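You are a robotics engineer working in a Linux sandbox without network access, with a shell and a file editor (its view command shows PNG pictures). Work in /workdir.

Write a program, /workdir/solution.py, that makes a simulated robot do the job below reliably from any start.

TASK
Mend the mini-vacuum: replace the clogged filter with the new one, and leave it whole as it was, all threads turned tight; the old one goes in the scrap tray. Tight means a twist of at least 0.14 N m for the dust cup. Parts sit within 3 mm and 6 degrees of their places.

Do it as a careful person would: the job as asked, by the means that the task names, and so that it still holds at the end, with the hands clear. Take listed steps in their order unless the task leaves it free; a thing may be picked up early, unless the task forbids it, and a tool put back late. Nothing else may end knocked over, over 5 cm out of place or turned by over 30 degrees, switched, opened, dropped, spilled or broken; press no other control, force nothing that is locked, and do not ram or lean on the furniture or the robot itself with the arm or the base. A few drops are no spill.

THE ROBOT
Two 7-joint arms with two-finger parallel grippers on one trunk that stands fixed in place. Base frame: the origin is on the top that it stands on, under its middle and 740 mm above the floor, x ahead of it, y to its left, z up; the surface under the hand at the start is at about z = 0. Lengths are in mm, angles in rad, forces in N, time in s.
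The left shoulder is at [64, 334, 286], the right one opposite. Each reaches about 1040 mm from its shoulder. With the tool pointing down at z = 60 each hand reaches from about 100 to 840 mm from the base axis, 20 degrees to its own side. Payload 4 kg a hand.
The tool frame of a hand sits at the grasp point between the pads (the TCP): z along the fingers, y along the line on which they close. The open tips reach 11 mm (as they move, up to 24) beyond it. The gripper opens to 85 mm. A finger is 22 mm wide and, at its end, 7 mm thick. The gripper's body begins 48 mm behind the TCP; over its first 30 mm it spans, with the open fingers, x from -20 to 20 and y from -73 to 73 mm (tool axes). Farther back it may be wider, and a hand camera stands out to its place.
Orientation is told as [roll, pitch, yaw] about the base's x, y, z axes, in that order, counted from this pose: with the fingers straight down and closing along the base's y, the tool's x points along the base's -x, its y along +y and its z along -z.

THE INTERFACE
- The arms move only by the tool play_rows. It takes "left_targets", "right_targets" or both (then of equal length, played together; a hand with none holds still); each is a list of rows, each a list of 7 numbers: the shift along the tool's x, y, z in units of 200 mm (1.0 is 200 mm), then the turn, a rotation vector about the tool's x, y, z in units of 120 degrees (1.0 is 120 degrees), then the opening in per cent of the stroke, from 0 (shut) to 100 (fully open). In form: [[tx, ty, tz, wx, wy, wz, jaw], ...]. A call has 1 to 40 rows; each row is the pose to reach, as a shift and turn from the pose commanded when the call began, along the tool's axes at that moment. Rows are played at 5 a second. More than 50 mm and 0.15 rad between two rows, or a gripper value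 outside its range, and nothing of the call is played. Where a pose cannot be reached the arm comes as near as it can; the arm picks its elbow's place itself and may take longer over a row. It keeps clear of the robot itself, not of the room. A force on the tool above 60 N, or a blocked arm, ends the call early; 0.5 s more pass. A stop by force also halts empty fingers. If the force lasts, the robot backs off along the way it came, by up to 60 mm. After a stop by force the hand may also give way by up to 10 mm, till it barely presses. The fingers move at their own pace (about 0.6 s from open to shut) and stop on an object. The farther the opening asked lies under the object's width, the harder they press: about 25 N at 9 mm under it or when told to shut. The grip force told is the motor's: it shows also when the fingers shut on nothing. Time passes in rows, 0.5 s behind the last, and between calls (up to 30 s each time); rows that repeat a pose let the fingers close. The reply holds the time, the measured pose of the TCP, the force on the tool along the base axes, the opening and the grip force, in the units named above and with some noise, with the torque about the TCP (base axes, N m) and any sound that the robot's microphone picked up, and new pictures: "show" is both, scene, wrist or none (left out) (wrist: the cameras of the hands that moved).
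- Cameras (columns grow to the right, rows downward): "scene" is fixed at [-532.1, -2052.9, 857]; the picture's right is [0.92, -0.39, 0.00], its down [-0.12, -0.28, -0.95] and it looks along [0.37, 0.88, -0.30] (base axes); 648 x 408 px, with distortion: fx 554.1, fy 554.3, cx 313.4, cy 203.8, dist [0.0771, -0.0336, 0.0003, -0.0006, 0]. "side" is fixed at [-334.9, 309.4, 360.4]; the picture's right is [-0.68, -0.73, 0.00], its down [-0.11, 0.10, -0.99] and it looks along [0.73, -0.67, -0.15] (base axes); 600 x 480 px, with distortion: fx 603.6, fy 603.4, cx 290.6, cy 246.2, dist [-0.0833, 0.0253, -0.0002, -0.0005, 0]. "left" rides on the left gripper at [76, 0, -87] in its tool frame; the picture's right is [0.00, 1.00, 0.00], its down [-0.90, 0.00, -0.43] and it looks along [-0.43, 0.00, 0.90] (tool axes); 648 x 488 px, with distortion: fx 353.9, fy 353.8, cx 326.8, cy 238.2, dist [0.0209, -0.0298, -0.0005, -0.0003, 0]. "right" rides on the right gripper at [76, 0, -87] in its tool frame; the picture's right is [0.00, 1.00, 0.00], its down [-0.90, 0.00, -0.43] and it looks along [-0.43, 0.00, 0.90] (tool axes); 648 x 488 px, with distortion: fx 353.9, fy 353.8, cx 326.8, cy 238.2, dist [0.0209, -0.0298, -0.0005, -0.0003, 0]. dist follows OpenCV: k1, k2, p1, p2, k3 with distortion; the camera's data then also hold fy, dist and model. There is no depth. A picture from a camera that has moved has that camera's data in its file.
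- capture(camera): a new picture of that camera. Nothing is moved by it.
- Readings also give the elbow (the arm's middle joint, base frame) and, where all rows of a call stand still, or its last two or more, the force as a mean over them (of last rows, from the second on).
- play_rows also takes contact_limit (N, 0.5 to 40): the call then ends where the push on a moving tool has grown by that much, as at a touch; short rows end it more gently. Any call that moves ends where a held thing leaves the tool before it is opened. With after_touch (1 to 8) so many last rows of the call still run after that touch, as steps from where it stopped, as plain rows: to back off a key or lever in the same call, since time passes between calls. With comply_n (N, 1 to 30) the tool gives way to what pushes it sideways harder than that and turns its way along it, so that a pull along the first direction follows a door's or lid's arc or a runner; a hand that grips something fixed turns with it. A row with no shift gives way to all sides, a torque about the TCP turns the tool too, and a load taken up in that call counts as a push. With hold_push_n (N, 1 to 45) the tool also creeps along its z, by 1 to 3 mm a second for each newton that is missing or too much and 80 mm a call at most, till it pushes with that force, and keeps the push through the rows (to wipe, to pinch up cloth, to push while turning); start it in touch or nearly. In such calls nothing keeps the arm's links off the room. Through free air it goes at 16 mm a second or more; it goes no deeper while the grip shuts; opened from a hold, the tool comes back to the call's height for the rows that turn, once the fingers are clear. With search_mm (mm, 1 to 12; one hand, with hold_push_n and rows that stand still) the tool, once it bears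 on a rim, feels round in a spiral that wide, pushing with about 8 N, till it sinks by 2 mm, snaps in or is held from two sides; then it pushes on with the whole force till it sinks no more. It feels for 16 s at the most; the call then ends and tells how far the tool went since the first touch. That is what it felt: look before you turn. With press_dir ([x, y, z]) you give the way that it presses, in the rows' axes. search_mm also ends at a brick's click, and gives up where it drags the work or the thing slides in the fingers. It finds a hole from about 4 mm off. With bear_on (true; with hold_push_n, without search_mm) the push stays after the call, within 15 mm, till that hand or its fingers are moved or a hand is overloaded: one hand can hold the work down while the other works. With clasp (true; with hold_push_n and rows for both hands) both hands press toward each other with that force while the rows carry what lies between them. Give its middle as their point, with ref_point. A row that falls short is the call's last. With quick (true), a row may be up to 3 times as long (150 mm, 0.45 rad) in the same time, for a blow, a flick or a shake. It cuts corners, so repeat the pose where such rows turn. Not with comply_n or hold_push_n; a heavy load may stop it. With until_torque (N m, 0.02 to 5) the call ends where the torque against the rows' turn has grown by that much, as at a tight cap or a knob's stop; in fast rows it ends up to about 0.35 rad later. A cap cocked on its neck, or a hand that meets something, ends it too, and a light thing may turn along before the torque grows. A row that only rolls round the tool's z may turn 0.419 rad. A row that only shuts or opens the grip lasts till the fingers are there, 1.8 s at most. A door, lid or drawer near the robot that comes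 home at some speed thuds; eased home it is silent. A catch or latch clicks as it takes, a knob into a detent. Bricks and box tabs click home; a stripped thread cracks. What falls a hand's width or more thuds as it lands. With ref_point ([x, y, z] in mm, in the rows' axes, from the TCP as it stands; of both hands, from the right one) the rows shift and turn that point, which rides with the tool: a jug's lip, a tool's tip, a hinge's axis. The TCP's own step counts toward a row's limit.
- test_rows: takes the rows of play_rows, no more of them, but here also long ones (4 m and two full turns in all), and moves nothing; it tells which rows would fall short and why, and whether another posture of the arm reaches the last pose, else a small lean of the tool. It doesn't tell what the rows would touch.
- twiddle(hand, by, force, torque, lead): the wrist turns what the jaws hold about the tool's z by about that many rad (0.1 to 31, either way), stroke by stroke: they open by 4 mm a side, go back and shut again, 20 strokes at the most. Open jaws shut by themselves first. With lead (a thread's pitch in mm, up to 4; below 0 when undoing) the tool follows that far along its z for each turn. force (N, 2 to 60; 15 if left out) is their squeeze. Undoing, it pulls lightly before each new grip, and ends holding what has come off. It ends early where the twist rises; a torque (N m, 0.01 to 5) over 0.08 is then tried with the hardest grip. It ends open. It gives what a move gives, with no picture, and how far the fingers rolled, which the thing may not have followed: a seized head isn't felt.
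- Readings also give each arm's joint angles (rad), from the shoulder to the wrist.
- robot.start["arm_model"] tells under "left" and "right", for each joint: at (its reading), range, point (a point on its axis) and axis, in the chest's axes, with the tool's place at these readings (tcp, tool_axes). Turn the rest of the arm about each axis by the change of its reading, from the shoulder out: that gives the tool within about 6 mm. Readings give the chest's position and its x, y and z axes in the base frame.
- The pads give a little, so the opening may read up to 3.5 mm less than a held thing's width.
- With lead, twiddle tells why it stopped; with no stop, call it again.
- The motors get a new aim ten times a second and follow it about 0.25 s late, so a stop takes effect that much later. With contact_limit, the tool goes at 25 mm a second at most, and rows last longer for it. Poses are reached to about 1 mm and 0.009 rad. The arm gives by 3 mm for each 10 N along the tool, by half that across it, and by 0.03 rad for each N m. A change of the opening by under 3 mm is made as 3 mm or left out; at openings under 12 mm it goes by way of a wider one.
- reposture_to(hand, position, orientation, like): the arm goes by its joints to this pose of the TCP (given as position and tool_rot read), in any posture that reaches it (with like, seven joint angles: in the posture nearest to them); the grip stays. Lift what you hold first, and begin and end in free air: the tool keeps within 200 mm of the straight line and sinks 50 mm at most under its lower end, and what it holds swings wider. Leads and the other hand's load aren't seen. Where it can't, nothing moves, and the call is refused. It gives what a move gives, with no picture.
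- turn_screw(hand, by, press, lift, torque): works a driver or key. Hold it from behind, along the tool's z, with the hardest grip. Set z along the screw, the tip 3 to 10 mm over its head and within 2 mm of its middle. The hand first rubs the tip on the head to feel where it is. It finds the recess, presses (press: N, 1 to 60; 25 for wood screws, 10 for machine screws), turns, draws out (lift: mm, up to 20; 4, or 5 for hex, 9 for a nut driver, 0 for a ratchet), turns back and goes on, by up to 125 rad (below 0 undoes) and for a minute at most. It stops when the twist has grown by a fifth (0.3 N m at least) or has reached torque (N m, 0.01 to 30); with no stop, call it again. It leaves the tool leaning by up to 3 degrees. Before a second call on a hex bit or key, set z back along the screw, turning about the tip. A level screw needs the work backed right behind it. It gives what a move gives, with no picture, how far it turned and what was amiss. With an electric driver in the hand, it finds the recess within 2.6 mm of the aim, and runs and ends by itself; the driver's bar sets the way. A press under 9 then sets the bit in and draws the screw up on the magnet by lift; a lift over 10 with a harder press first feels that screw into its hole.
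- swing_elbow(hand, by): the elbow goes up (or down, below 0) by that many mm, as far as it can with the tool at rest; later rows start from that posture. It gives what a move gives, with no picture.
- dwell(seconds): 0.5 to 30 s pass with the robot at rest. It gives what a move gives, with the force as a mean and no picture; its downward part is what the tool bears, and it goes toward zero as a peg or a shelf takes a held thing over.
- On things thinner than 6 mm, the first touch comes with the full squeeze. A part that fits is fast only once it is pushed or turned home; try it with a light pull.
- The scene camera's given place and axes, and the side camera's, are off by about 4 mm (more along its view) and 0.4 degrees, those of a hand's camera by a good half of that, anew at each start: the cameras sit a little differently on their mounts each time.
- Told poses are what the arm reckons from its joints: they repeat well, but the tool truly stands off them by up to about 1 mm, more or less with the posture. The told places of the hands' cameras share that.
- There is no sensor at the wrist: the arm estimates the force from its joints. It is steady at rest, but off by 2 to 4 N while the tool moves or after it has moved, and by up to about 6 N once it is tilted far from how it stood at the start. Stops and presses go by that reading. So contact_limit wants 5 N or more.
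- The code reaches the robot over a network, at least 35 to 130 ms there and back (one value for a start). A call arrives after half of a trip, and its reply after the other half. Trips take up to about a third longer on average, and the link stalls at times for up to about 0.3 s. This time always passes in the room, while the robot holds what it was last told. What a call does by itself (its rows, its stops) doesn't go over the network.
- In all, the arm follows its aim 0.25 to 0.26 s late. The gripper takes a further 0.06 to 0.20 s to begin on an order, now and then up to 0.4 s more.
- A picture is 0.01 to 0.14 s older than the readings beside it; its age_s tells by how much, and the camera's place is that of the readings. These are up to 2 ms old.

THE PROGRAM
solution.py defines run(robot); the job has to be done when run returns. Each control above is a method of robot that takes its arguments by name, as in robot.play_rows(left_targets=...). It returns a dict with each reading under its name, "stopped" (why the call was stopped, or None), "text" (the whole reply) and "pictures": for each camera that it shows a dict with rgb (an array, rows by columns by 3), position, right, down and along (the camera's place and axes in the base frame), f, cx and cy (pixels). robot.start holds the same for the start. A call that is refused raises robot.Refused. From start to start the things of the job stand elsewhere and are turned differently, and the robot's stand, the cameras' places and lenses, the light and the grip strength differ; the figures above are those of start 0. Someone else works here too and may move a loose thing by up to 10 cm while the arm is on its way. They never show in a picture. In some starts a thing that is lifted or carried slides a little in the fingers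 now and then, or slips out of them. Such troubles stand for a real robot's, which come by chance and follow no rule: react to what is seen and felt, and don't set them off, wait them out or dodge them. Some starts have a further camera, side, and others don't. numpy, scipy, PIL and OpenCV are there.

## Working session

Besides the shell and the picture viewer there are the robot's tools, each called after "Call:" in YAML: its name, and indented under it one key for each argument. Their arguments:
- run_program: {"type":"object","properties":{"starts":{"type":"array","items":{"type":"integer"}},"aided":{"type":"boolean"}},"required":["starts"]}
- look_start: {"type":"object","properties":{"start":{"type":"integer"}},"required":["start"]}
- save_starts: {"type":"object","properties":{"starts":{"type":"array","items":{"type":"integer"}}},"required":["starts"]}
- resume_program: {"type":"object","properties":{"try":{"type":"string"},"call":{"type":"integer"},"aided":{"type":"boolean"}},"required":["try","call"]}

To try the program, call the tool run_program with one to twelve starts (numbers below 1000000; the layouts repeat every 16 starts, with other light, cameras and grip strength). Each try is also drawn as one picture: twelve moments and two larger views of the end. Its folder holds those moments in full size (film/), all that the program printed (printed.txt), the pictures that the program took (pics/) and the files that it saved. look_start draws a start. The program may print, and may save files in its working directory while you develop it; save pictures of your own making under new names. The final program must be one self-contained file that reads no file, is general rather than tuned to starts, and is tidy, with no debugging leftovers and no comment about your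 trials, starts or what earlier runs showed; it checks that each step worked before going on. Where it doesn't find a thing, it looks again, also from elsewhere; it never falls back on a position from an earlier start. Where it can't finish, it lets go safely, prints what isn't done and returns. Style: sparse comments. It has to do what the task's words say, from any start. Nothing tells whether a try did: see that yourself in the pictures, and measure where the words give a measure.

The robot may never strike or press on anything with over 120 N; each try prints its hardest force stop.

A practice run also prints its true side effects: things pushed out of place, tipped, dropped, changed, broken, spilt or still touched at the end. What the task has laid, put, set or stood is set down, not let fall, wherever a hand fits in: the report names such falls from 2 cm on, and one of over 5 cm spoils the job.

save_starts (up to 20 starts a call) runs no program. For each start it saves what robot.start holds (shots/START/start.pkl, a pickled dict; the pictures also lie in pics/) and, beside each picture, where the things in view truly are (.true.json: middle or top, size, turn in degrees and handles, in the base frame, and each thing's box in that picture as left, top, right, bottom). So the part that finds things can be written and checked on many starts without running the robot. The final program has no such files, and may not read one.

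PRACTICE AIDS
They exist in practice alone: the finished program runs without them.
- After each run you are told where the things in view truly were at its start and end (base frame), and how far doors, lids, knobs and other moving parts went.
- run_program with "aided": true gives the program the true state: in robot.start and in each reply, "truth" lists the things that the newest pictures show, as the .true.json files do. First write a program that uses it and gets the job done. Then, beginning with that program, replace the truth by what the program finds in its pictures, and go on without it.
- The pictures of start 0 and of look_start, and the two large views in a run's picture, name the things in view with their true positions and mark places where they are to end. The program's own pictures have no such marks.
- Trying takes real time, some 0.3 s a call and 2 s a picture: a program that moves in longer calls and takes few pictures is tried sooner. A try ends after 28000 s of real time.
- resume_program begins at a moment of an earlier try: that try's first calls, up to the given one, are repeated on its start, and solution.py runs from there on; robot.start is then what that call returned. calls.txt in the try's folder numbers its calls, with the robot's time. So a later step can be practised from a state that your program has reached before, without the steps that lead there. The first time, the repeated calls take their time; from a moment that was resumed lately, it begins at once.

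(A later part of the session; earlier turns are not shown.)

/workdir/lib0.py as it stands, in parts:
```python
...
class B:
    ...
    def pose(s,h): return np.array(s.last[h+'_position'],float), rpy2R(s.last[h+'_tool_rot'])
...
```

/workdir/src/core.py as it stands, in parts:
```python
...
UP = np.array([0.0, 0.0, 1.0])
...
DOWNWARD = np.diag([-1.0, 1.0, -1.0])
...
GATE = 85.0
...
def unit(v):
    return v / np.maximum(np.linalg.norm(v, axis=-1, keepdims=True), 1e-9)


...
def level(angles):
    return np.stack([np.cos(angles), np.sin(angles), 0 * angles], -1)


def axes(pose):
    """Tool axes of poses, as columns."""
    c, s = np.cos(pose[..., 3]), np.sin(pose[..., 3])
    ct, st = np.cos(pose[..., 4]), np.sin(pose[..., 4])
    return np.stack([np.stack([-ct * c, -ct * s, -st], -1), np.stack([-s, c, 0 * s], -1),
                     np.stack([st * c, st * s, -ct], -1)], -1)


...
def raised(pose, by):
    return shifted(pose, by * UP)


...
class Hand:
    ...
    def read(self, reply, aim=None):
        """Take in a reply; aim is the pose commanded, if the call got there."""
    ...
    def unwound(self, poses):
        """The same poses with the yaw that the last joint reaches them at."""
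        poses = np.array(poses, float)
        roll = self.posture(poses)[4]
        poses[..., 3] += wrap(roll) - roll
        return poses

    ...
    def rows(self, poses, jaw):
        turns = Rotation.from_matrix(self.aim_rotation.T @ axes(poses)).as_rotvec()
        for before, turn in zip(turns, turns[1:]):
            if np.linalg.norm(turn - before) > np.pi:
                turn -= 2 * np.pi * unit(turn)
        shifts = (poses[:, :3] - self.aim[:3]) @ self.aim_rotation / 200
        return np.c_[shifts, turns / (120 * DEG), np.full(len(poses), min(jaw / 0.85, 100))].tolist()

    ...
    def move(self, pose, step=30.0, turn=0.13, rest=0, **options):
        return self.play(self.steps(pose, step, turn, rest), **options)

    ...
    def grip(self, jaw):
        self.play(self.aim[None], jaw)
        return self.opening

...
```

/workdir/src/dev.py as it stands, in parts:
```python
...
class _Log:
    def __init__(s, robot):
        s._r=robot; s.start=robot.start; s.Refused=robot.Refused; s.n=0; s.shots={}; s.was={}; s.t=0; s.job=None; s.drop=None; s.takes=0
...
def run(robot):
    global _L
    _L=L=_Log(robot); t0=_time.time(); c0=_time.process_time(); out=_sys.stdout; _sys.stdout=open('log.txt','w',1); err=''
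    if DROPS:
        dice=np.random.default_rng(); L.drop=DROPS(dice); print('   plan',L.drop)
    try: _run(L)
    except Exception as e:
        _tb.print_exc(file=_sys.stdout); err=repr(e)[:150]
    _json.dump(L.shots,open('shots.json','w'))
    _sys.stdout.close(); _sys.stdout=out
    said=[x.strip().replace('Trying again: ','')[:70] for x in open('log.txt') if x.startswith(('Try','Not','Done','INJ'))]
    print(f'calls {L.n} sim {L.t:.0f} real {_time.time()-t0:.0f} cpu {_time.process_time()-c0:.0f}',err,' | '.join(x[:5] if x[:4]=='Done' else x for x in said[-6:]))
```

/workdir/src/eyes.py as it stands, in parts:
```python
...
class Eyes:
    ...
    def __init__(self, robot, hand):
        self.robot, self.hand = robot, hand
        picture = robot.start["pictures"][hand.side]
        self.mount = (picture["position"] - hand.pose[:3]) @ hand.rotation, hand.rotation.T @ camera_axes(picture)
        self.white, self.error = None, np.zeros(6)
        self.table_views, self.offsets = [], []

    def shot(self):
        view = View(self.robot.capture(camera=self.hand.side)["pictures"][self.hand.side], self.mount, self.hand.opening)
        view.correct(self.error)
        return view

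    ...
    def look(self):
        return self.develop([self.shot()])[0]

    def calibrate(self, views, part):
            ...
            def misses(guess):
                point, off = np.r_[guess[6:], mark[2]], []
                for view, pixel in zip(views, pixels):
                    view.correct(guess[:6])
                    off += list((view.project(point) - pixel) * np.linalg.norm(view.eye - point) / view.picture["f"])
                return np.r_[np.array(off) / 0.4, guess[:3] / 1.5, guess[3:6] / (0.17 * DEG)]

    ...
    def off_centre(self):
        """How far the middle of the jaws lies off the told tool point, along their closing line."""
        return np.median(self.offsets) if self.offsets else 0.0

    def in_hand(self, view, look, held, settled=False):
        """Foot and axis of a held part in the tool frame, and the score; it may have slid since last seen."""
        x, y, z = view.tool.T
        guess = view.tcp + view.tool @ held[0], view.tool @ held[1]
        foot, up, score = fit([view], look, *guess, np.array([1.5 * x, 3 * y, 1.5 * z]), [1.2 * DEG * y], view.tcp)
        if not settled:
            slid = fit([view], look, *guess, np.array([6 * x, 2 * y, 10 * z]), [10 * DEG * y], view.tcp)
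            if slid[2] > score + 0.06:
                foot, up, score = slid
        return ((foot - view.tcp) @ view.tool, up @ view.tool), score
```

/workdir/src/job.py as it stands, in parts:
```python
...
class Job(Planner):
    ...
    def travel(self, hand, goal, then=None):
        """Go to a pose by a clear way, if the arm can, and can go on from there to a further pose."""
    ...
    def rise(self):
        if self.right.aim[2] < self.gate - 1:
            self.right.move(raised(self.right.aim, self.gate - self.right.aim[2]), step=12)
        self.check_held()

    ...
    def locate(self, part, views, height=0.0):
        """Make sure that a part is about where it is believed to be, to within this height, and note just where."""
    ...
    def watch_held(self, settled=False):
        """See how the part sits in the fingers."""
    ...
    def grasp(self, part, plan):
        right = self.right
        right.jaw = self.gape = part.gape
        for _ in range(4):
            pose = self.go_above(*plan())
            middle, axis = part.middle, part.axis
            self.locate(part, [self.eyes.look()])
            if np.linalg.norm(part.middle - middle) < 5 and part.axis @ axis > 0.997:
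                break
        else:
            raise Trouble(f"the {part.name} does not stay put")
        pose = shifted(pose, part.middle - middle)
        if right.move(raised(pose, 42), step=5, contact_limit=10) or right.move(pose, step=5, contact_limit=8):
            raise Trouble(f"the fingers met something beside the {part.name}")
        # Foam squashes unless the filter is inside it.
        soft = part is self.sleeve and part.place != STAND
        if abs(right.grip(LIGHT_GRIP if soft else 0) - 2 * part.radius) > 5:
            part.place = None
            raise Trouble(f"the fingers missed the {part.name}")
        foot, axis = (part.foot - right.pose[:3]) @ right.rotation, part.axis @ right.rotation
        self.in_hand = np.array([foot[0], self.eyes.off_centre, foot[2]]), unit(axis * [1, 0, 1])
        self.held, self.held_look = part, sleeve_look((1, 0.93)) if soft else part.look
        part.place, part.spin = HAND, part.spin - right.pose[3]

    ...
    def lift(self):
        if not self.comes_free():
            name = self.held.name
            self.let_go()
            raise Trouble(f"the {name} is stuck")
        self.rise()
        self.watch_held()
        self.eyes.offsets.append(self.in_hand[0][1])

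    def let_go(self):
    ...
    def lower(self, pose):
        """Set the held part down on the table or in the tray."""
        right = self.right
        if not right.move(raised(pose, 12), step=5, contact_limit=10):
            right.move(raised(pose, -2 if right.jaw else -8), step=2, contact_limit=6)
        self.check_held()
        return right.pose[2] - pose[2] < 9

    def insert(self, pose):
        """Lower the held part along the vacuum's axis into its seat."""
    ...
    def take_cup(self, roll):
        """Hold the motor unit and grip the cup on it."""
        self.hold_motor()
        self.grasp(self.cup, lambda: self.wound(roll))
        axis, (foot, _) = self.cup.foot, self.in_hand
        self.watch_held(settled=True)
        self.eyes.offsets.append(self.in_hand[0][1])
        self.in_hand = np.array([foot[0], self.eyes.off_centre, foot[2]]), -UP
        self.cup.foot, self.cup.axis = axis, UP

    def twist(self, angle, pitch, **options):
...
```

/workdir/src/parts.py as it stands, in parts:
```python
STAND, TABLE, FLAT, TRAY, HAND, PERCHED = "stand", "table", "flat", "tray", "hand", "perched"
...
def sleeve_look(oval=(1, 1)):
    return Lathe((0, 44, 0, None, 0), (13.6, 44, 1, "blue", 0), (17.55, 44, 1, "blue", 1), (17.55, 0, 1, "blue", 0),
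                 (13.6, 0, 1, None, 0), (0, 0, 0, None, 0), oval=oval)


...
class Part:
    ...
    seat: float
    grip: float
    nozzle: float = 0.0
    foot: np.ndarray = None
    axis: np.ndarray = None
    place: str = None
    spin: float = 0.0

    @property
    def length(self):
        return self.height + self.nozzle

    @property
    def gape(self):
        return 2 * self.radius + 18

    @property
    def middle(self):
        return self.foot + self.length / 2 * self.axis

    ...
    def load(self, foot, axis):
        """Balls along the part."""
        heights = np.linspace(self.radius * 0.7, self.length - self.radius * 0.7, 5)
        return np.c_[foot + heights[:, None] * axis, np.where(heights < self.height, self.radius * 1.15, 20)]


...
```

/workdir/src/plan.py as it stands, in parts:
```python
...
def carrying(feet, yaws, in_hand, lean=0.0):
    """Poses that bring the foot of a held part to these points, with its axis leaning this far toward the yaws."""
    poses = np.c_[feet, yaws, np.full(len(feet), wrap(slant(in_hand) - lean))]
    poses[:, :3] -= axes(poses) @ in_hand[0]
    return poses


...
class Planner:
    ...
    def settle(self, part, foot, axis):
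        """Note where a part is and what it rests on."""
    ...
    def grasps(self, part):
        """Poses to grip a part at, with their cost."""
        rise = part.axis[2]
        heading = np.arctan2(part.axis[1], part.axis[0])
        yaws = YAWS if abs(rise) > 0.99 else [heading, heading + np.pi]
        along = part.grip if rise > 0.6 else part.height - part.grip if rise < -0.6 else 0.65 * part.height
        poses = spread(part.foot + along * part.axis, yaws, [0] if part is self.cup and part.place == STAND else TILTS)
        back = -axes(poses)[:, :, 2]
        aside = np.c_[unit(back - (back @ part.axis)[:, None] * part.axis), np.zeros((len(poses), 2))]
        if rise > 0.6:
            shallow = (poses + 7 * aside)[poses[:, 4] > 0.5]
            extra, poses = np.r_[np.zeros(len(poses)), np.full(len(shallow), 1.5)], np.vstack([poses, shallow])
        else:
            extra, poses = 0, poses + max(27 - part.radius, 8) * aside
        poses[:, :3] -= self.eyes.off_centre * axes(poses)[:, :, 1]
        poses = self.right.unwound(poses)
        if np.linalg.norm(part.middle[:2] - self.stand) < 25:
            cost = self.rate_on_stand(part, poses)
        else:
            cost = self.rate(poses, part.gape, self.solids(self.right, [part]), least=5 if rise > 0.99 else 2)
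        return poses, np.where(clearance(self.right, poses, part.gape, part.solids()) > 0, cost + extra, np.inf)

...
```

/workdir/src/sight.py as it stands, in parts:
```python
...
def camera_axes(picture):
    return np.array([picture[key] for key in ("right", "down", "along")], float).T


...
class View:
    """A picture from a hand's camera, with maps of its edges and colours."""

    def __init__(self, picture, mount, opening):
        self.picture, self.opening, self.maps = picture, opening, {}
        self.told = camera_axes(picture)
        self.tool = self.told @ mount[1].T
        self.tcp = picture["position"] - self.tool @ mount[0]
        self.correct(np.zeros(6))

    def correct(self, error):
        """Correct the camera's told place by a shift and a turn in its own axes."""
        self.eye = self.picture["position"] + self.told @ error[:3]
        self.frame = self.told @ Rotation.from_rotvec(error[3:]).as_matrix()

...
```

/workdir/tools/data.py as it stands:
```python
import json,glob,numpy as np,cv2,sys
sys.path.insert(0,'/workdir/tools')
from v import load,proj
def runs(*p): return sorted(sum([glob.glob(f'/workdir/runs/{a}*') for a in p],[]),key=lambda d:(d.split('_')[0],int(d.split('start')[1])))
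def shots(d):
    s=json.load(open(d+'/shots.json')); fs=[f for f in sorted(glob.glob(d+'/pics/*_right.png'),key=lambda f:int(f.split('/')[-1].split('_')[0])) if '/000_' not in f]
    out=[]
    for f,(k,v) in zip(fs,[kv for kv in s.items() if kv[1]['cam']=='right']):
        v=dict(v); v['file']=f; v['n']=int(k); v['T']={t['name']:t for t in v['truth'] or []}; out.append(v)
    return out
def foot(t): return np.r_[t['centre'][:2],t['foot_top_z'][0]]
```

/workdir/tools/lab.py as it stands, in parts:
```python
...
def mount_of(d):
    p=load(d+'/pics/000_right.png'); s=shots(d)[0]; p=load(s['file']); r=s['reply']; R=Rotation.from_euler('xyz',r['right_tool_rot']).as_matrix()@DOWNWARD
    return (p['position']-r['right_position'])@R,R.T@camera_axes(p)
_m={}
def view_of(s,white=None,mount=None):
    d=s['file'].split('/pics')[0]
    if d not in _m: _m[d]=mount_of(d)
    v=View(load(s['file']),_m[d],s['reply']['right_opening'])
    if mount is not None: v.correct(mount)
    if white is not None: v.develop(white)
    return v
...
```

Call:
resume_program:
  try: "026_start13"
  call: 127
  aided: true

```text
start 13: the program ran to its end; ended at 563 s after 207 calls; force stops 0; side effects: none; picture: runs/029_start13/film.png
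truly, at the start (base frame, mm): vacuum motor unit middle [280.0, -250.0, 69.0], turned -90.0 degrees; new filter middle [340.0, -195.0, 30.0], turned -22.0 degrees; dust cup middle [280.0, -250.0, 168.0], turned -90.0 degrees; crevice nozzle middle [280.0, -250.0, 227.0], turned -90.0 degrees; scrap top [411.0, -343.0, 4.0], turned -88.0 degrees; green spray head middle [435.0, -41.0, 56.0], turned -90.0 degrees; blue spray head middle [360.0, -41.0, 56.0], turned -90.0 degrees; yellow spray head middle [285.0, -41.0, 56.0], turned -90.0 degrees; peg board middle [360.0, -45.0, 26.0], turned -90.0 degrees; vacuum leaflet middle [597.0, -267.0, 133.0], turned -89.0 degrees; mophead leaflet middle [389.0, -710.0, 133.0], turned -90.0 degrees; light switch rocker middle [735.0, -700.0, 453.0], turned to 7.0 degrees (shut -7.0, open 7.0); sprayer leaflet middle [619.0, 200.0, 133.0], turned -90.0 degrees; dosing cup middle [205.0, -55.0, 28.0], turned -90.0 degrees; scrap tray middle [411.0, -343.0, 15.0], turned -88.0 degrees
truly, at the end (base frame, mm): vacuum motor unit middle [280.0, -250.0, 69.0], turned -88.0 degrees; new filter middle [280.0, -249.0, 140.0], turned -87.0 degrees; foam sleeve middle [421.0, -154.0, 22.0], turned -27.0 degrees; mesh shroud middle [110.0, -155.0, 30.0], turned -23.0 degrees; dust cup middle [307.0, -419.0, 50.0], turned 73.0 degrees; crevice nozzle middle [307.0, -419.0, 109.0], turned 73.0 degrees; clogged filter middle [414.0, -344.0, 34.0], turned -82.0 degrees; scrap top [411.0, -343.0, 4.0], turned -88.0 degrees; green spray head middle [435.0, -41.0, 56.0], turned -90.0 degrees; blue spray head middle [360.0, -41.0, 56.0], turned -90.0 degrees; peg board middle [360.0, -45.0, 26.0], turned -90.0 degrees; yellow spray head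 middle [285.0, -41.0, 56.0], turned -90.0 degrees; vacuum leaflet middle [597.0, -267.0, 133.0], turned -89.0 degrees; scrap tray middle [411.0, -343.0, 15.0], turned -88.0 degrees; dosing cup middle [205.0, -55.0, 28.0], turned -90.0 degrees; green screw collar middle [205.0, 20.0, 18.0], turned -90.0 degrees
truly, parts that move: light switch rocker turns from -7 (shut) to 7 (open) degrees: 7 at the start, 7 to 7 on the way, 7 at the end
calls 207 sim 563 real 373 cpu 12 Trouble('the foam sleeve slipped out of the fingers')
```

```bash
cd /workdir && cut -c1-230 runs/029_start13/log.txt | sed -e 's/<_run//; s/_run//; s/ q7 [-0-9.]*//' | awk '/^   offset/{print;next} /^   seat/{w=7;next} w>0{print; w--; if($0~/^   held/)w=0} /Trouble/{print}' | cut -c1-170 | head -100
```

```text
   offset 0 0 0.3
13 t256 R   p[266.4 -252.9 216.9] r[-0.00 0.32 -2.82] F[-1.1 -0.3 1.2] o32.8 ff1.7
14 t260 R   p[280.6 -248.5 189.0] r[-0.00 0.02 -2.82] F[-0.3 -0.8 1.4] o34.0 ff5.5
15 PIC#3 watch_held foam sleeve [280, -249, 172] y-85 t1
   held foam sleeve 0.80 0.81 in[1.0 0.6 37.7] slant-0.8 hand at[282.2 -248.8 151.0] err[2.2 0.2 1.0] t1
   offset 0 1.5 0.3
41 t301 R   p[264.4 -255.1 220.9] r[-0.01 0.32 -2.82] F[0.1 -1.6 1.4] o32.8 ff1.4
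42 t303 R   p[272.7 -253.5 210.8] r[-0.00 0.24 -2.82] F[-1.5 0.1 0.3] o32.8 ff0.8 stopped in row 9 (right hand): the held thing left the tool
43 t306 R   p[279.7 -250.8 194.1] r[-0.00 0.02 -2.82] F[0.6 -0.3 2.5] o33.2 ff1.5
44 PIC#9 watch_held new filter [280, -250, 140] y-88 t1; foam sleeve [279, -251, 167] y-86 t4
   held foam sleeve 0.83 0.91 in[2.4 0.8 46.8] slant1.7 hand at[283.1 -250.3 147.1] ax[-0.05 -0.02 1.00] err[3.0 0.3 2.1] t4
   offset 0 -1.5 0.3
70 t346 R   p[261.4 -252.1 225.1] r[-0.00 0.33 -2.82] F[0.7 0.4 0.8] o32.8 ff1.7
71 t346 R  trim p[261.7 -252.9 224.3] r[-0.00 0.33 -2.82] F[0.6 0.3 0.4] o32.8 ff1.3
72 t350 R   p[277.8 -248.1 197.6] r[0.00 0.02 -2.82] F[0.5 -1.3 1.4] o32.8 ff0.6
73 PIC#15 watch_held new filter [279, -248, 140] y-87 t2; foam sleeve [278, -248, 168] y-87 t4
   held foam sleeve 0.81 0.92 in[2.1 0.8 49.9] slant1.2 hand at[280.9 -247.8 147.5] ax[-0.04 -0.01 1.00] err[1.9 -0.1 1.5] t4
   offset 0 2.5 -0.3
99 t391 R   p[293.8 -247.9 222.1] r[0.00 -0.29 -2.82] F[-0.4 -0.9 1.6] o33.2 ff2.4
100 t395 R   p[278.3 -252.9 193.3] r[0.00 0.01 -2.82] F[0.0 -1.4 1.1] o32.8 ff0.5
101 PIC#21 watch_held new filter [280, -251, 141] y-88 t2; foam sleeve [280, -252, 168] y-87 t2
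   held foam sleeve 0.86 0.88 in[3.5 1.0 45.9] slant-0.6 hand at[282.5 -252.4 147.0] err[2.5 -0.4 1.0] t2
   offset 0 -2.5 0.3
127 t435 R   p[262.0 -253.2 226.2] r[0.00 0.31 -2.82] F[0.4 -1.3 1.7] o33.2 ff1.5
128 t439 R   p[279.0 -247.2 199.5] r[-0.00 0.01 -2.82] F[0.8 -0.4 1.7] o32.8 ff1.1
129 PIC#27 watch_held new filter [280, -248, 140] y-86 t1; foam sleeve [279, -248, 168] y-87 t2
   held foam sleeve 0.87 0.89 in[1.6 0.8 50.9] slant-0.7 hand at[281.2 -247.4 148.3] err[2.2 0.5 2.3] t2
   offset 2 0 0.3
155 t478 R   p[262.1 -256.0 221.0] r[-0.01 0.31 -2.82] F[0.2 0.0 1.8] o33.2 ff1.7
156 t482 R   p[277.5 -251.0 192.9] r[0.00 0.02 -2.82] F[-0.1 -0.1 1.4] o34.4 ff7.2
157 PIC#33 watch_held new filter [279, -250, 141] y-87 t4; foam sleeve [276, -251, 169] y-86 t8
   held foam sleeve 0.66 0.79 in[6.8 0.8 41.3] slant7.5 hand at[284.8 -249.7 151.7] ax[-0.14 -0.05 0.99] err[5.7 0.3 4.4] t8
   offset -2 0 -0.3
183 t524 R   p[288.0 -246.5 222.1] r[-0.00 -0.27 -2.83] F[-0.3 -1.1 1.9] o33.2 ff2.0
184 t528 R   p[272.9 -252.0 192.3] r[0.00 0.03 -2.82] F[0.7 -0.7 2.2] o33.2 ff2.8
185 PIC#39 watch_held new filter [279, -250, 140] y-89 t2; foam sleeve [277, -250, 166] y-87 t5
   held foam sleeve 0.74 0.86 in[8.3 0.8 45.8] slant2.8 hand at[282.2 -249.8 146.6] ax[-0.07 -0.02 1.00] err[3.6 -0.3 2.5] t5
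   offset 1.5 1.5 0.3
    raise Trouble(f"the {part.name} slipped out of the fingers")
<run_path>.Trouble: the foam sleeve slipped out of the fingers
```

```bash
cd /workdir && python3 - <<'E'
import sys; sys.path.insert(0,'/workdir/tools')
from lab import *
import pickle
for d,i in (('026_start13',13),('026_start0',0),('026_start7',7)):
    d='/workdir/runs/'+d; S=shots(d)
    st=pickle.load(open(f'/workdir/shots/{i}/start.pkl','rb')); p=st['pictures']['right']
    R=Rotation.from_euler('xyz',st['right_tool_rot']).as_matrix()@DOWNWARD
    print(i,'start',(np.array(p['position'])-st['right_position'])@R, Rotation.from_matrix(R.T@camera_axes(p)).as_rotvec()*57.3, st['right_tool_rot'])
    for s in S[:24:4]:
        p=load(s['file']); r=s['reply']; R=Rotation.from_euler('xyz',r['right_tool_rot']).as_matrix()@DOWNWARD
        print('   ',(p['position']-r['right_position'])@R, Rotation.from_matrix(R.T@camera_axes(p)).as_rotvec()*57.3, r['right_tool_rot'])
E
```

```text
13 start [ 75.2  -1.1 -86. ] [-19.98 -20.    88.48] [0.0, 0.0, 0.0]
    [ 76.9   -1.14 -86.15] [-19.92 -19.98  88.47] [-0.004, -0.002, 1.033]
    [ 75.41   0.55 -86.1 ] [-19.99 -20.09  88.37] [0.004, 0.0, -1.156]
    [ 76.14  -1.22 -86.31] [-20.02 -19.98  88.51] [0.005, 0.0, 0.838]
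    [ 77.25   0.96 -86.74] [-19.94 -20.11  88.38] [0.002, -0.349, -2.831]
    [ 77.46   0.79 -86.  ] [-20.02 -20.    88.43] [-0.002, 0.0, -2.829]
    [ 76.62   1.59 -85.88] [-20.04 -20.05  88.45] [-0.004, 0.003, -2.831]
0 start [ 77.4   0.8 -86.4] [-20.04 -20.06  88.42] [0.0, 0.0, 0.0]
    [ 75.9    1.96 -85.96] [-20.   -20.1   88.46] [-0.005, 0.002, 1.04]
    [ 76.93  -0.9  -86.9 ] [-20.12 -19.83  88.47] [-0.002, 0.0, -0.838]
    [ 75.91   1.94 -86.29] [-20.02 -20.14  88.44] [-0.005, -0.001, 1.156]
    [ 74.4   -1.74 -86.47] [-19.98 -19.89  88.51] [-0.002, 0.003, -2.62]
    [ 74.75  -1.24 -86.24] [-20.02 -20.    88.38] [0.007, 0.005, -2.622]
    [ 74.75  -1.69 -85.92] [-20.05 -19.92  88.47] [-0.005, -0.175, -2.513]
7 start [ 75.3   -1.65 -86.1 ] [-19.98 -20.04  88.45] [0.002, 0.0, 0.001]
    [ 76.8   -1.64 -86.09] [-20.09 -19.93  88.45] [-0.004, 0.0, 1.035]
    [ 73.95   0.03 -86.2 ] [-19.94 -19.99  88.44] [0.0, 0.004, -1.361]
    [ 76.16  -1.69 -86.11] [-19.98 -20.01  88.51] [0.005, 0.0, 0.632]
    [ 76.2    2.07 -86.14] [-20.01 -20.17  88.45] [0.002, 0.002, -3.035]
    [ 76.13   1.56 -86.34] [-19.95 -20.08  88.43] [0.002, 0.002, -3.039]
    [ 76.25   1.4  -86.2 ] [-20.04 -20.05  88.41] [-0.004, -0.175, -3.04]
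```

```bash
cd /workdir && cat > src/exp.py <<'E'

def _run(robot):
    job = Job(robot); R=job.right; E=job.eyes
    job.stand=np.array([281.0,-250.7]); job.tray=np.array([413.1,-343.5,1.61]); rows=[]
    for x,y,z,yaw,t in [(281,-250,250,-2.8,0),(281,-250,250,-1.3,0),(281,-250,250,0.2,0),(281,-250,380,1,0),(281,-250,380,-0.6,0),(281,-250,380,-2.2,0),(281,-250,380,2.5,0),(420,-150,140,-1.8,0),(420,-350,140,-2.7,0),(150,-150,160,-1.8,-.35),(281,-250,250,-2.8,.4)]:
        job.travel(R,R.unwound([x,y,z,yaw,t]))
        for k in range(2):
            r=robot.capture(camera='right'); p=r['pictures']['right']; Q=Rotation.from_euler('xyz',r['right_tool_rot']).as_matrix()@DOWNWARD
            print('   cap',yaw,t,_f2((np.array(p['position'])-r['right_position'])@Q),'| reply',_f2(np.array(r['right_position'])-R.pose[:3]),p.get('age_s'))
            rows.append((Q,np.array(p['position'])-r['right_position']))
    A=np.vstack([np.c_[Q,np.eye(3)] for Q,_ in rows]); b=np.concatenate([d for _,d in rows]); s=np.linalg.lstsq(A,b,rcond=None)[0]
    print('   fit',_f2(s),'res',_f2((A@s-b).reshape(-1,3).std(0)))
E
cd src && cat core.py sight.py parts.py eyes.py plan.py job.py dev.py exp.py > ../solution.py
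```

```text
(no output)
```

Call:
resume_program:
  try: "026_start13"
  call: 127
  aided: true

```text
start 13: the program ran to its end; ended at 239 s after 3 calls; force stops 0; side effects: none; picture: runs/030_start13/film.png
truly, at the start (base frame, mm): vacuum motor unit middle [280.0, -250.0, 69.0], turned -90.0 degrees; new filter middle [340.0, -195.0, 30.0], turned -22.0 degrees; dust cup middle [280.0, -250.0, 168.0], turned -90.0 degrees; crevice nozzle middle [280.0, -250.0, 227.0], turned -90.0 degrees; scrap top [411.0, -343.0, 4.0], turned -88.0 degrees; green spray head middle [435.0, -41.0, 56.0], turned -90.0 degrees; blue spray head middle [360.0, -41.0, 56.0], turned -90.0 degrees; yellow spray head middle [285.0, -41.0, 56.0], turned -90.0 degrees; peg board middle [360.0, -45.0, 26.0], turned -90.0 degrees; vacuum leaflet middle [597.0, -267.0, 133.0], turned -89.0 degrees; mophead leaflet middle [389.0, -710.0, 133.0], turned -90.0 degrees; light switch rocker middle [735.0, -700.0, 453.0], turned to 7.0 degrees (shut -7.0, open 7.0); sprayer leaflet middle [619.0, 200.0, 133.0], turned -90.0 degrees; dosing cup middle [205.0, -55.0, 28.0], turned -90.0 degrees; scrap tray middle [411.0, -343.0, 15.0], turned -88.0 degrees
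truly, at the end (base frame, mm): vacuum motor unit middle [280.0, -249.0, 69.0], turned -87.0 degrees; new filter middle [280.0, -249.0, 140.0], turned -85.0 degrees; foam sleeve middle [418.0, -152.0, 22.0], turned -21.0 degrees; mesh shroud middle [110.0, -155.0, 30.0], turned -23.0 degrees; dust cup middle [307.0, -419.0, 50.0], turned 73.0 degrees; crevice nozzle middle [307.0, -419.0, 109.0], turned 73.0 degrees; clogged filter middle [414.0, -344.0, 34.0], turned -82.0 degrees; scrap top [411.0, -343.0, 4.0], turned -88.0 degrees; yellow spray head middle [285.0, -41.0, 56.0], turned -90.0 degrees; blue spray head middle [360.0, -41.0, 56.0], turned -90.0 degrees; scrap tray middle [411.0, -343.0, 15.0], turned -88.0 degrees; dosing cup middle [205.0, -55.0, 28.0], turned -90.0 degrees; green spray head middle [435.0, -41.0, 56.0], turned -90.0 degrees; peg board middle [360.0, -45.0, 26.0], turned -90.0 degrees; vacuum leaflet middle [597.0, -267.0, 133.0], turned -89.0 degrees; swivel post middle [170.0, -500.0, 28.0], turned 0.0 degrees
truly, parts that move: light switch rocker turns from -7 (shut) to 7 (open) degrees: 7 at the start, 7 to 7 on the way, 7 at the end
calls 3 sim 238 real 2 cpu 0 KeyError('right_tool_rot')
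```

```bash
cd /workdir && grep -E "^   " runs/030_start13/log.txt | cut -c1-150 | head -30; tail -32 runs/029_start13/log.txt | sed -e 's/<_run//; s/_run//; s/ q7 [-0-9.]*//' | cut -c1-170 | head -20
```

```text
    try: _run(L)
         ~~~~^^^
    r=robot.capture(camera='right'); p=r['pictures']['right']; Q=Rotation.from_euler('xyz',r['right_tool_rot']).as_matrix()@DOWNWARD
                                                                                           ~^^^^^^^^^^^^^^^^^^
197 t551 R  grip<let_go p[417.1 -161.0 43.2] r[-0.01 0.02 -1.78] F[0.9 -0.4 1.6] o53.6 ff0.1
198 t553 R  rise<let_go p[417.2 -161.1 127.7] r[-0.01 0.02 -1.78] F[0.2 -0.2 -0.3] o53.6 ff0.0
   offset 1.5 1.5 0.3
200 t554 R  travel<go_above p[420.5 -151.6 124.5] r[0.00 -0.01 -1.78] F[0.5 -0.3 0.6] o53.6 ff0.1
201 PIC#42 grasp foam sleeve [418, -153, 22] y-29 t0
   locate foam sleeve 1.19 table at[420.0 -152.8 1.4] err[1.9 0.2 1.4] t0
202 t556 R  grasp p[421.8 -153.1 81.0] r[0.00 -0.01 -1.78] F[0.8 -0.3 1.5] o53.6 ff0.0
203 t559 R  grasp p[421.7 -152.8 38.4] r[0.00 -0.01 -1.78] F[0.9 -1.1 2.1] o53.6 ff0.1
204 t560 R  grip<grasp p[421.7 -152.9 38.6] r[0.00 -0.01 -1.78] F[0.8 -1.2 2.4] o33.2 ff2.2
205 t561 R  comes_free<lift p[422.5 -153.3 54.5] r[0.00 -0.00 -1.78] F[0.8 -0.1 -0.1] o33.2 ff1.7
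206 t563 R  rise<lift p[421.4 -152.8 124.9] r[0.00 -0.00 -1.78] F[0.6 -0.6 -0.5] o32.4 ff0.0 stopped in row 6 (right hand): the held thing left the tool
207 PIC#43 watch_held<lift foam sleeve [421, -154, 22] y-27 t0
   held None 0.05 0.14 in[8.8 -0.2 45.6] slant8.0 None
Traceback (most recent call last):
  File "solution.py", line 1497, in run
    try: (L)
         ~~~~^^^
  File "solution.py", line 1516, in 
    job.lift()
    ~~~~~~~~^^
```

```bash
cd /workdir && python3 - <<'E'
import sys; sys.path.insert(0,'/workdir/tools')
from lab import *
for d in runs('026','029','025')[:10]+runs('026','029'):
    S=shots(d); rows=[]; er=[]
    for s in S:
        p=json.load(open(s['file'][:-4]+'.json')); p=p.get('camera',p) if isinstance(p.get('camera'),dict) else p
        r=s['reply']; Q=Rotation.from_euler('xyz',r['right_tool_rot']).as_matrix()@DOWNWARD
        rows.append((Q,np.array(p['position'])-r['right_position']))
    A=np.vstack([np.c_[Q,np.eye(3)] for Q,_ in rows]); b=np.concatenate([x for _,x in rows]); 
    A2=np.vstack([A,np.r_[0,0,0,0,0,1.]]); s=np.linalg.lstsq(A2,np.r_[b,0],rcond=None)[0]
    res=(A@s-b).reshape(-1,3)
    print(d[-12:],len(S),s,'res sd',res.std(0),'max',abs(res).max(0))
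print(res[:14])
E
```

```text
025_start116 48 [ 75.74  -0.02 -86.59  -0.37  -1.84  -0.39] res sd [0.16 0.21 0.18] max [0.37 0.57 0.43]
025_start117 37 [ 75.69  -0.03 -86.68  -1.42   1.15  -0.44] res sd [0.15 0.19 0.23] max [0.44 0.49 0.52]
025_start118 18 [ 75.71   0.01 -86.52   0.6   -0.9    0.01] res sd [0.25 0.17 0.3 ] max [0.78 0.36 0.74]
025_start119 48 [ 75.7   -0.01 -86.8   -0.12  -1.4   -0.45] res sd [0.21 0.18 0.21] max [0.65 0.38 0.55]
025_start120 48 [ 75.74   0.03 -86.79   0.73   0.98  -0.31] res sd [0.16 0.19 0.21] max [0.45 0.37 0.5 ]
025_start121 39 [ 76.67   0.05 -86.08  -1.24  -1.09  -0.27] res sd [0.18 0.2  0.16] max [0.42 0.46 0.43]
025_start122 48 [ 75.67  -0.03 -86.76   0.35  -1.53  -0.45] res sd [0.24 0.27 0.21] max [0.98 0.74 0.5 ]
025_start123 35 [ 75.71   0.05 -86.69  -1.46  -0.73  -0.39] res sd [0.18 0.19 0.17] max [0.5  0.5  0.36]
025_start124 48 [ 75.72   0.02 -86.71  -0.9    1.66  -0.52] res sd [0.24 0.17 0.24] max [0.55 0.39 0.54]
025_start125 48 [ 75.72  -0.   -86.67  -1.45  -0.2   -0.3 ] res sd [0.16 0.15 0.22] max [0.44 0.37 0.53]
s/026_start0 87 [ 75.68  -0.06 -86.8   -1.66   0.75  -0.56] res sd [0.24 0.2  0.27] max [1.01 0.62 0.85]
s/026_start7 60 [ 75.7   -0.06 -86.99   0.53  -1.68  -0.73] res sd [0.15 0.18 0.18] max [0.35 0.43 0.54]
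/026_start13 95 [ 76.37  -0.01 -86.41   1.08  -0.77  -0.27] res sd [0.21 0.26 0.24] max [0.58 0.67 0.62]
/029_start13 44 [  49.86 -125.91  -76.5    87.03  -75.14   12.04] res sd [51.3  71.6  82.39] max [ 95.42 121.61 124.96]
[[  45.19   81.36 -115.04]
 [ -42.26  -73.45    2.94]
 [ -91.78 -119.92  120.28]
 [  49.89   47.33  -50.02]
 [  20.03   36.98  -29.17]
 [  21.39   37.63   94.88]
 [  43.24   71.66 -123.06]
 [ -43.28  -75.82    2.18]
 [ -94.5  -121.61  121.07]
 [  50.47   46.28  -46.89]
 [  25.29   41.12  -27.84]
 [  15.14   35.59   88.07]
 [  45.2    72.51 -124.06]
 [ -42.16  -75.35    3.21]]
```

```bash
cd /workdir; grep -E "^   (offset|held)" runs/029_start13/log.txt | sed -e 's/hand at.*//; s/held foam sleeve//' | awk '/offset/{printf "\n%s:",$0;next}{match($0,/in\[[^]]*\]/); printf " %s",substr($0,RSTART,RLENGTH)}'; echo; python3 - <<'E'
import sys; sys.path.insert(0,'/workdir/tools')
from lab import *
for d in runs('024','025'):
    out=[]
    for s in shots(d):
        r=s['reply']; t=s['T'].get('foam sleeve')
        if t and 29<r['right_opening']<34.3 and r['right_finger_force']<8:
            Q=Rotation.from_euler('xyz',r['right_tool_rot']).as_matrix()@DOWNWARD
            v=(np.array(t['centre'])-r['right_position'])@Q
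            out.append(f"[{v[0]:.0f} {v[2]:.0f} o{r['right_opening']} f{r['right_finger_force']}]")
    print(d[-12:],*out[:6])
E
```

```text
   offset 0 0 0.3: in[0.2 0.8 38.9] in[0.1 0.9 38.9] in[1.0 0.6 37.7] in[0.6 1.8 38.0] in[1.5 0.2 37.1]
   offset 0 1.5 0.3: in[1.1 0.7 41.1] in[1.2 0.7 43.8] in[2.4 0.8 46.8] in[2.6 1.4 44.0] in[1.0 0.1 43.5]
   offset 0 -1.5 0.3: in[1.8 0.8 39.8] in[1.7 0.8 47.7] in[2.1 0.8 49.9] in[1.7 -0.3 49.9] in[1.2 0.3 48.5]
   offset 0 2.5 -0.3: in[2.8 0.8 40.2] in[2.9 0.8 43.3] in[3.5 1.0 45.9] in[4.1 0.9 44.2] in[4.7 0.5 41.3]
   offset 0 -2.5 0.3: in[1.8 0.7 39.8] in[1.8 0.9 48.6] in[1.6 0.8 50.9] in[4.4 0.8 43.1] in[4.9 0.6 38.7]
   offset 2 0 0.3: in[1.3 0.7 40.3] in[1.3 0.8 43.7] in[6.8 0.8 41.3] in[-1.8 1.1 42.5] in[-1.9 0.2 41.4]
   offset -2 0 -0.3: in[4.2 0.8 40.5] in[4.3 0.7 42.8] in[8.3 0.8 45.8] in[7.7 1.5 43.4] in[8.4 0.1 42.1]
   offset 1.5 1.5 0.3: in[8.8 -0.2 45.6]
s/024_start4 [1 18 o32.8 f1.6] [1 18 o32.8 f1.6] [1 18 o32.8 f1.0]
s/024_start5 [0 18 o32.8 f1.4] [1 18 o32.8 f1.6] [1 17 o32.8 f1.4]
s/024_start6 [1 17 o32.3 f6.9] [0 22 o33.3 f1.0] [0 21 o33.3 f1.6]
s/024_start7 [1 18 o33.1 f1.3] [1 18 o33.1 f1.3] [1 17 o33.1 f1.9]
s/024_start8 [0 18 o32.4 f1.3] [0 18 o32.4 f1.5] [0 18 o32.4 f1.7]
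s/024_start9 [-0 17 o32.4 f1.2] [-0 18 o32.4 f1.0] [-0 17 o32.4 f1.6]
/024_start10 [0 18 o32.8 f1.2] [1 18 o32.8 f1.2] [1 18 o32.8 f0.9]
/024_start11 [1 18 o32.8 f1.4] [0 18 o32.8 f0.7] [0 18 o32.8 f0.8]
/024_start12 [-0 18 o33.2 f1.3] [0 18 o32.8 f0.9] [1 18 o32.8 f1.2]
/024_start13 [6 17 o32.8 f1.2] [7 17 o32.8 f1.1] [7 18 o32.8 f0.7]
/024_start14 [-1 18 o32.3 f1.3] [-1 19 o32.8 f2.0] [-0 19 o32.8 f0.9]
/024_start15 [-0 18 o32.6 f2.6] [0 19 o32.3 f1.3] [0 23 o32.3 f2.5]
025_start116 [1 18 o32.7 f1.3] [1 18 o32.7 f0.9] [1 18 o32.7 f0.7]
025_start117 [0 18 o32.8 f1.9] [1 19 o32.8 f0.6] [0 19 o32.8 f1.0]
025_start118
025_start119 [0 18 o32.9 f0.7] [-1 18 o32.9 f0.9] [-1 18 o32.9 f1.1]
025_start120 [1 18 o33.1 f1.9] [1 19 o32.8 f1.3] [1 18 o32.8 f1.2]
025_start121 [0 18 o32.3 f1.5] [0 18 o32.3 f1.5] [-0 18 o32.3 f1.4]
025_start122 [0 18 o32.5 f1.0] [1 18 o32.5 f1.2] [0 18 o32.5 f1.0]
025_start123 [-0 18 o31.7 f0.8]
025_start124 [-0 18 o32.8 f1.3] [0 18 o32.8 f1.4] [-0 18 o32.8 f0.9]
025_start125 [7 16 o32.8 f0.8] [8 17 o32.8 f1.1] [7 16 o32.8 f1.0]
025_start126 [-1 18 o33.2 f1.7] [-1 18 o33.2 f1.3] [-1 19 o33.2 f1.5]
025_start127 [-1 17 o32.8 f1.1] [-0 17 o32.8 f1.0] [-0 17 o32.8 f1.3]
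```

```bash
cd /workdir && python3 - <<'E'
import re
def sub(f,a,b,n=1):
    s=open(f).read(); assert s.count(a)>=1,(f,a); open(f,'w').write(s.replace(a,b) if n==0 else s.replace(a,b,n))
# camera placed from the hand's own reading
sub('src/sight.py','''    def __init__(self, picture, mount, opening):
        self.picture, self.opening, self.maps = picture, opening, {}
        self.told = camera_axes(picture)
        self.tool = self.told @ mount[1].T
        self.tcp = picture["position"] - self.tool @ mount[0]
        self.correct(np.zeros(6))

    def correct(self, error):
        """Correct the camera's told place by a shift and a turn in its own axes."""
        self.eye = self.picture["position"] + self.told @ error[:3]
''','''    def __init__(self, picture, mount, tcp, opening):
        self.picture, self.mount, self.tcp, self.opening, self.maps = picture, mount, tcp, opening, {}
        self.told = camera_axes(picture)
        self.tool = self.told @ mount[1].T
        self.correct(np.zeros(6))

    def correct(self, error):
        """Place the camera by the hand's own reading, corrected by a shift and a turn in the camera's axes."""
        self.eye = self.tcp + self.tool @ self.mount[0] + self.told @ error[:3]
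''')
sub('src/eyes.py','''        view = View(self.robot.capture(camera=self.hand.side)["pictures"][self.hand.side], self.mount, self.hand.opening)
''','''        hand = self.hand
        view = View(self.robot.capture(camera=hand.side)["pictures"][hand.side], self.mount, hand.pose[:3], hand.opening)
''')
sub('src/eyes.py','self.table_views, self.offsets = [], []','self.table_views = []')
sub('src/eyes.py','guess[:3] / 1.5','guess[:3] / 2.2')
s=open('src/eyes.py').read(); s=re.sub(r'    @property\n    def off_centre.*?0\.0\n\n','',s,flags=re.S); s=s.replace('np.array([1.5 * x, 3 * y, 1.5 * z])','np.array([1.5 * x, y, 1.5 * z])').replace('np.array([6 * x, 2 * y, 10 * z])','np.array([6 * x, y, 10 * z])'); open('src/eyes.py','w').write(s)
sub('src/plan.py','        poses[:, :3] -= self.eyes.off_centre * axes(poses)[:, :, 1]\n','')
sub('src/job.py','np.array([foot[0], self.eyes.off_centre, foot[2]]), unit(axis','foot * [1, 0, 1], unit(axis')
sub('src/job.py','''        self.watch_held()
        self.eyes.offsets.append(self.in_hand[0][1])
''','''        self.watch_held()
''')
sub('src/job.py','''        axis, (foot, _) = self.cup.foot, self.in_hand
        self.watch_held(settled=True)
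        self.eyes.offsets.append(self.in_hand[0][1])
        self.in_hand = np.array([foot[0], self.eyes.off_centre, foot[2]]), -UP
        self.cup.foot, self.cup.axis = axis, UP
''','''        self.in_hand = self.in_hand[0], -UP
''')
sub('tools/lab.py',"v=View(load(s['file']),_m[d],s['reply']['right_opening'])","v=View(load(s['file']),_m[d],np.array(s['reply']['right_position']),s['reply']['right_opening'])")
sub('tools/lab.py',"""    p=load(d+'/pics/000_right.png'); s=shots(d)[0]; p=load(s['file']); r=s['reply']; R=Rotation.from_euler('xyz',r['right_tool_rot']).as_matrix()@DOWNWARD
    return (p['position']-r['right_position'])@R,R.T@camera_axes(p)""","""    if os.path.exists(d+'/mount.json'): return tuple(np.array(x) for x in json.load(open(d+'/mount.json')))
    s=shots(d)[0]; p=load(s['file']); r=s['reply']; R=Rotation.from_euler('xyz',r['right_tool_rot']).as_matrix()@DOWNWARD
    return np.array([75.7,0,-86.5]),R.T@camera_axes(p)""")
sub('src/dev.py',"    _json.dump(L.shots,open('shots.json','w'))\n","    _json.dump(L.shots,open('shots.json','w')); _json.dump([x.tolist() for x in L.job.eyes.mount],open('mount.json','w'))\n")
E
grep -n "off_centre\|offsets" src/*.py | grep -v "^src/exp\|truth_eyes"
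cat > src/exp.py <<'E'

def _run(robot):
    job = Job(robot); R=job.right; E=job.eyes
    E.white=np.array([145.,147,141]); E.error=np.array([-1.21,3.647,0.019,-0.002,-0.00143,0]); E.mount=(np.array([76.37,0,-86.2]),E.mount[1])
    job.stand=np.array([280.0,-249.9]); job.tray=np.array([412.1,-343,1.61])
    job.settle(job.new,np.array([280.5,-249,110]),UP); S=job.sleeve
    job.settle(S,np.array([418,-152,0]),UP)
    def sync():
        R.aim=R.pose.copy(); R.aim_rotation=R.rotation
    for jaw in (29,25,32.5,0):
      try:
        print('   jaw',jaw); sync()
        job.grasp(S,lambda:(R.unwound(np.r_[S.foot[:2],40,-1.78,0])[None],np.zeros(1))) if 0 else None
        R.jaw=53; p=R.unwound(np.r_[S.foot[:2],40,-1.78,0]); job.travel(R,raised(p,GATE)); job.locate(S,[E.look()]); job.gate=125; p[:2]=S.foot[:2]
        R.move(p,step=8,rest=1); R.grip(jaw); job.held=S; S.place=HAND; job.in_hand=((S.foot-R.pose[:3])@R.rotation*[1,0,1],-UP)
        job.rise(); job.held_look=sleeve_look((1,R.opening/35.1)); job.watch_held(); a=R.aim.copy()
        b=R.unwound(np.r_[job.stand+30*level(-2.82)[:2],243,-2.82,0])
        for k in range(3):
            job.travel(R,b); job.watch_held(); job.travel(R,a); job.watch_held()
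        R.move(raised(a,-70),step=10)
        if jaw!=32.5:
            R.grip(32.5); job.held_look=sleeve_look((1,R.opening/35.1)); job.watch_held()
        q=R.unwound(carrying(np.array([[418.,-152,0]]),np.array([-1.78]),job.in_hand))[0]
        job.gate=q[2]+GATE; job.lower(q); job.let_go(); job.settle(S,S.foot*[1,1,0],UP)
      except Trouble as e:
        print('   ',e); job.settle(S,np.array([418,-152,0]),UP); R.grip(53); job.gate=125; job.rise()
E
cd src && cat core.py sight.py parts.py eyes.py plan.py job.py dev.py exp.py > ../solution.py
```

```text
src/plan.py:135:            offsets = np.array([(x, y) for x in (0, -14, 14, -27, 27) for y in (0, -16, 16) if not lean or abs(x) + abs(y) < 15])
src/plan.py:136:            spots = np.r_[self.tray[:2], TRAY_FLOOR] + offsets @ level(self.tray[2] + np.array([0, np.pi / 2]))
src/plan.py:137:            extra = np.linalg.norm(offsets, axis=1) / 30
```

Call:
resume_program:
  try: "026_start13"
  call: 127
  aided: true

```text
start 13: the program ran to its end; ended at 413 s after 126 calls; force stops 0; side effects: none; picture: runs/031_start13/film.png
truly, at the start (base frame, mm): vacuum motor unit middle [280.0, -250.0, 69.0], turned -90.0 degrees; new filter middle [340.0, -195.0, 30.0], turned -22.0 degrees; dust cup middle [280.0, -250.0, 168.0], turned -90.0 degrees; crevice nozzle middle [280.0, -250.0, 227.0], turned -90.0 degrees; scrap top [411.0, -343.0, 4.0], turned -88.0 degrees; green spray head middle [435.0, -41.0, 56.0], turned -90.0 degrees; blue spray head middle [360.0, -41.0, 56.0], turned -90.0 degrees; yellow spray head middle [285.0, -41.0, 56.0], turned -90.0 degrees; peg board middle [360.0, -45.0, 26.0], turned -90.0 degrees; vacuum leaflet middle [597.0, -267.0, 133.0],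 turned -89.0 degrees; mophead leaflet middle [389.0, -710.0, 133.0], turned -90.0 degrees; light switch rocker middle [735.0, -700.0, 453.0], turned to 7.0 degrees (shut -7.0, open 7.0); sprayer leaflet middle [619.0, 200.0, 133.0], turned -90.0 degrees; dosing cup middle [205.0, -55.0, 28.0], turned -90.0 degrees; scrap tray middle [411.0, -343.0, 15.0], turned -88.0 degrees
truly, at the end (base frame, mm): vacuum motor unit middle [280.0, -249.0, 69.0], turned -87.0 degrees; new filter middle [280.0, -249.0, 140.0], turned -85.0 degrees; foam sleeve middle [418.0, -156.0, 22.0], turned -27.0 degrees; mesh shroud middle [110.0, -155.0, 30.0], turned -23.0 degrees; dust cup middle [307.0, -419.0, 50.0], turned 73.0 degrees; crevice nozzle middle [307.0, -419.0, 109.0], turned 73.0 degrees; clogged filter middle [414.0, -344.0, 34.0], turned -82.0 degrees; scrap top [411.0, -343.0, 4.0], turned -88.0 degrees; green spray head middle [435.0, -41.0, 56.0], turned -90.0 degrees; blue spray head middle [360.0, -41.0, 56.0], turned -90.0 degrees; peg board middle [360.0, -45.0, 26.0], turned -90.0 degrees; yellow spray head middle [285.0, -41.0, 56.0], turned -90.0 degrees; vacuum leaflet middle [597.0, -267.0, 133.0], turned -89.0 degrees; scrap tray middle [411.0, -343.0, 15.0], turned -88.0 degrees; dosing cup middle [205.0, -55.0, 28.0], turned -90.0 degrees; green screw collar middle [205.0, 20.0, 18.0], turned -90.0 degrees
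truly, parts that move: light switch rocker turns from -7 (shut) to 7 (open) degrees: 7 at the start, 7 to 7 on the way, 7 at the end
calls 126 sim 413 real 226 cpu 9
```

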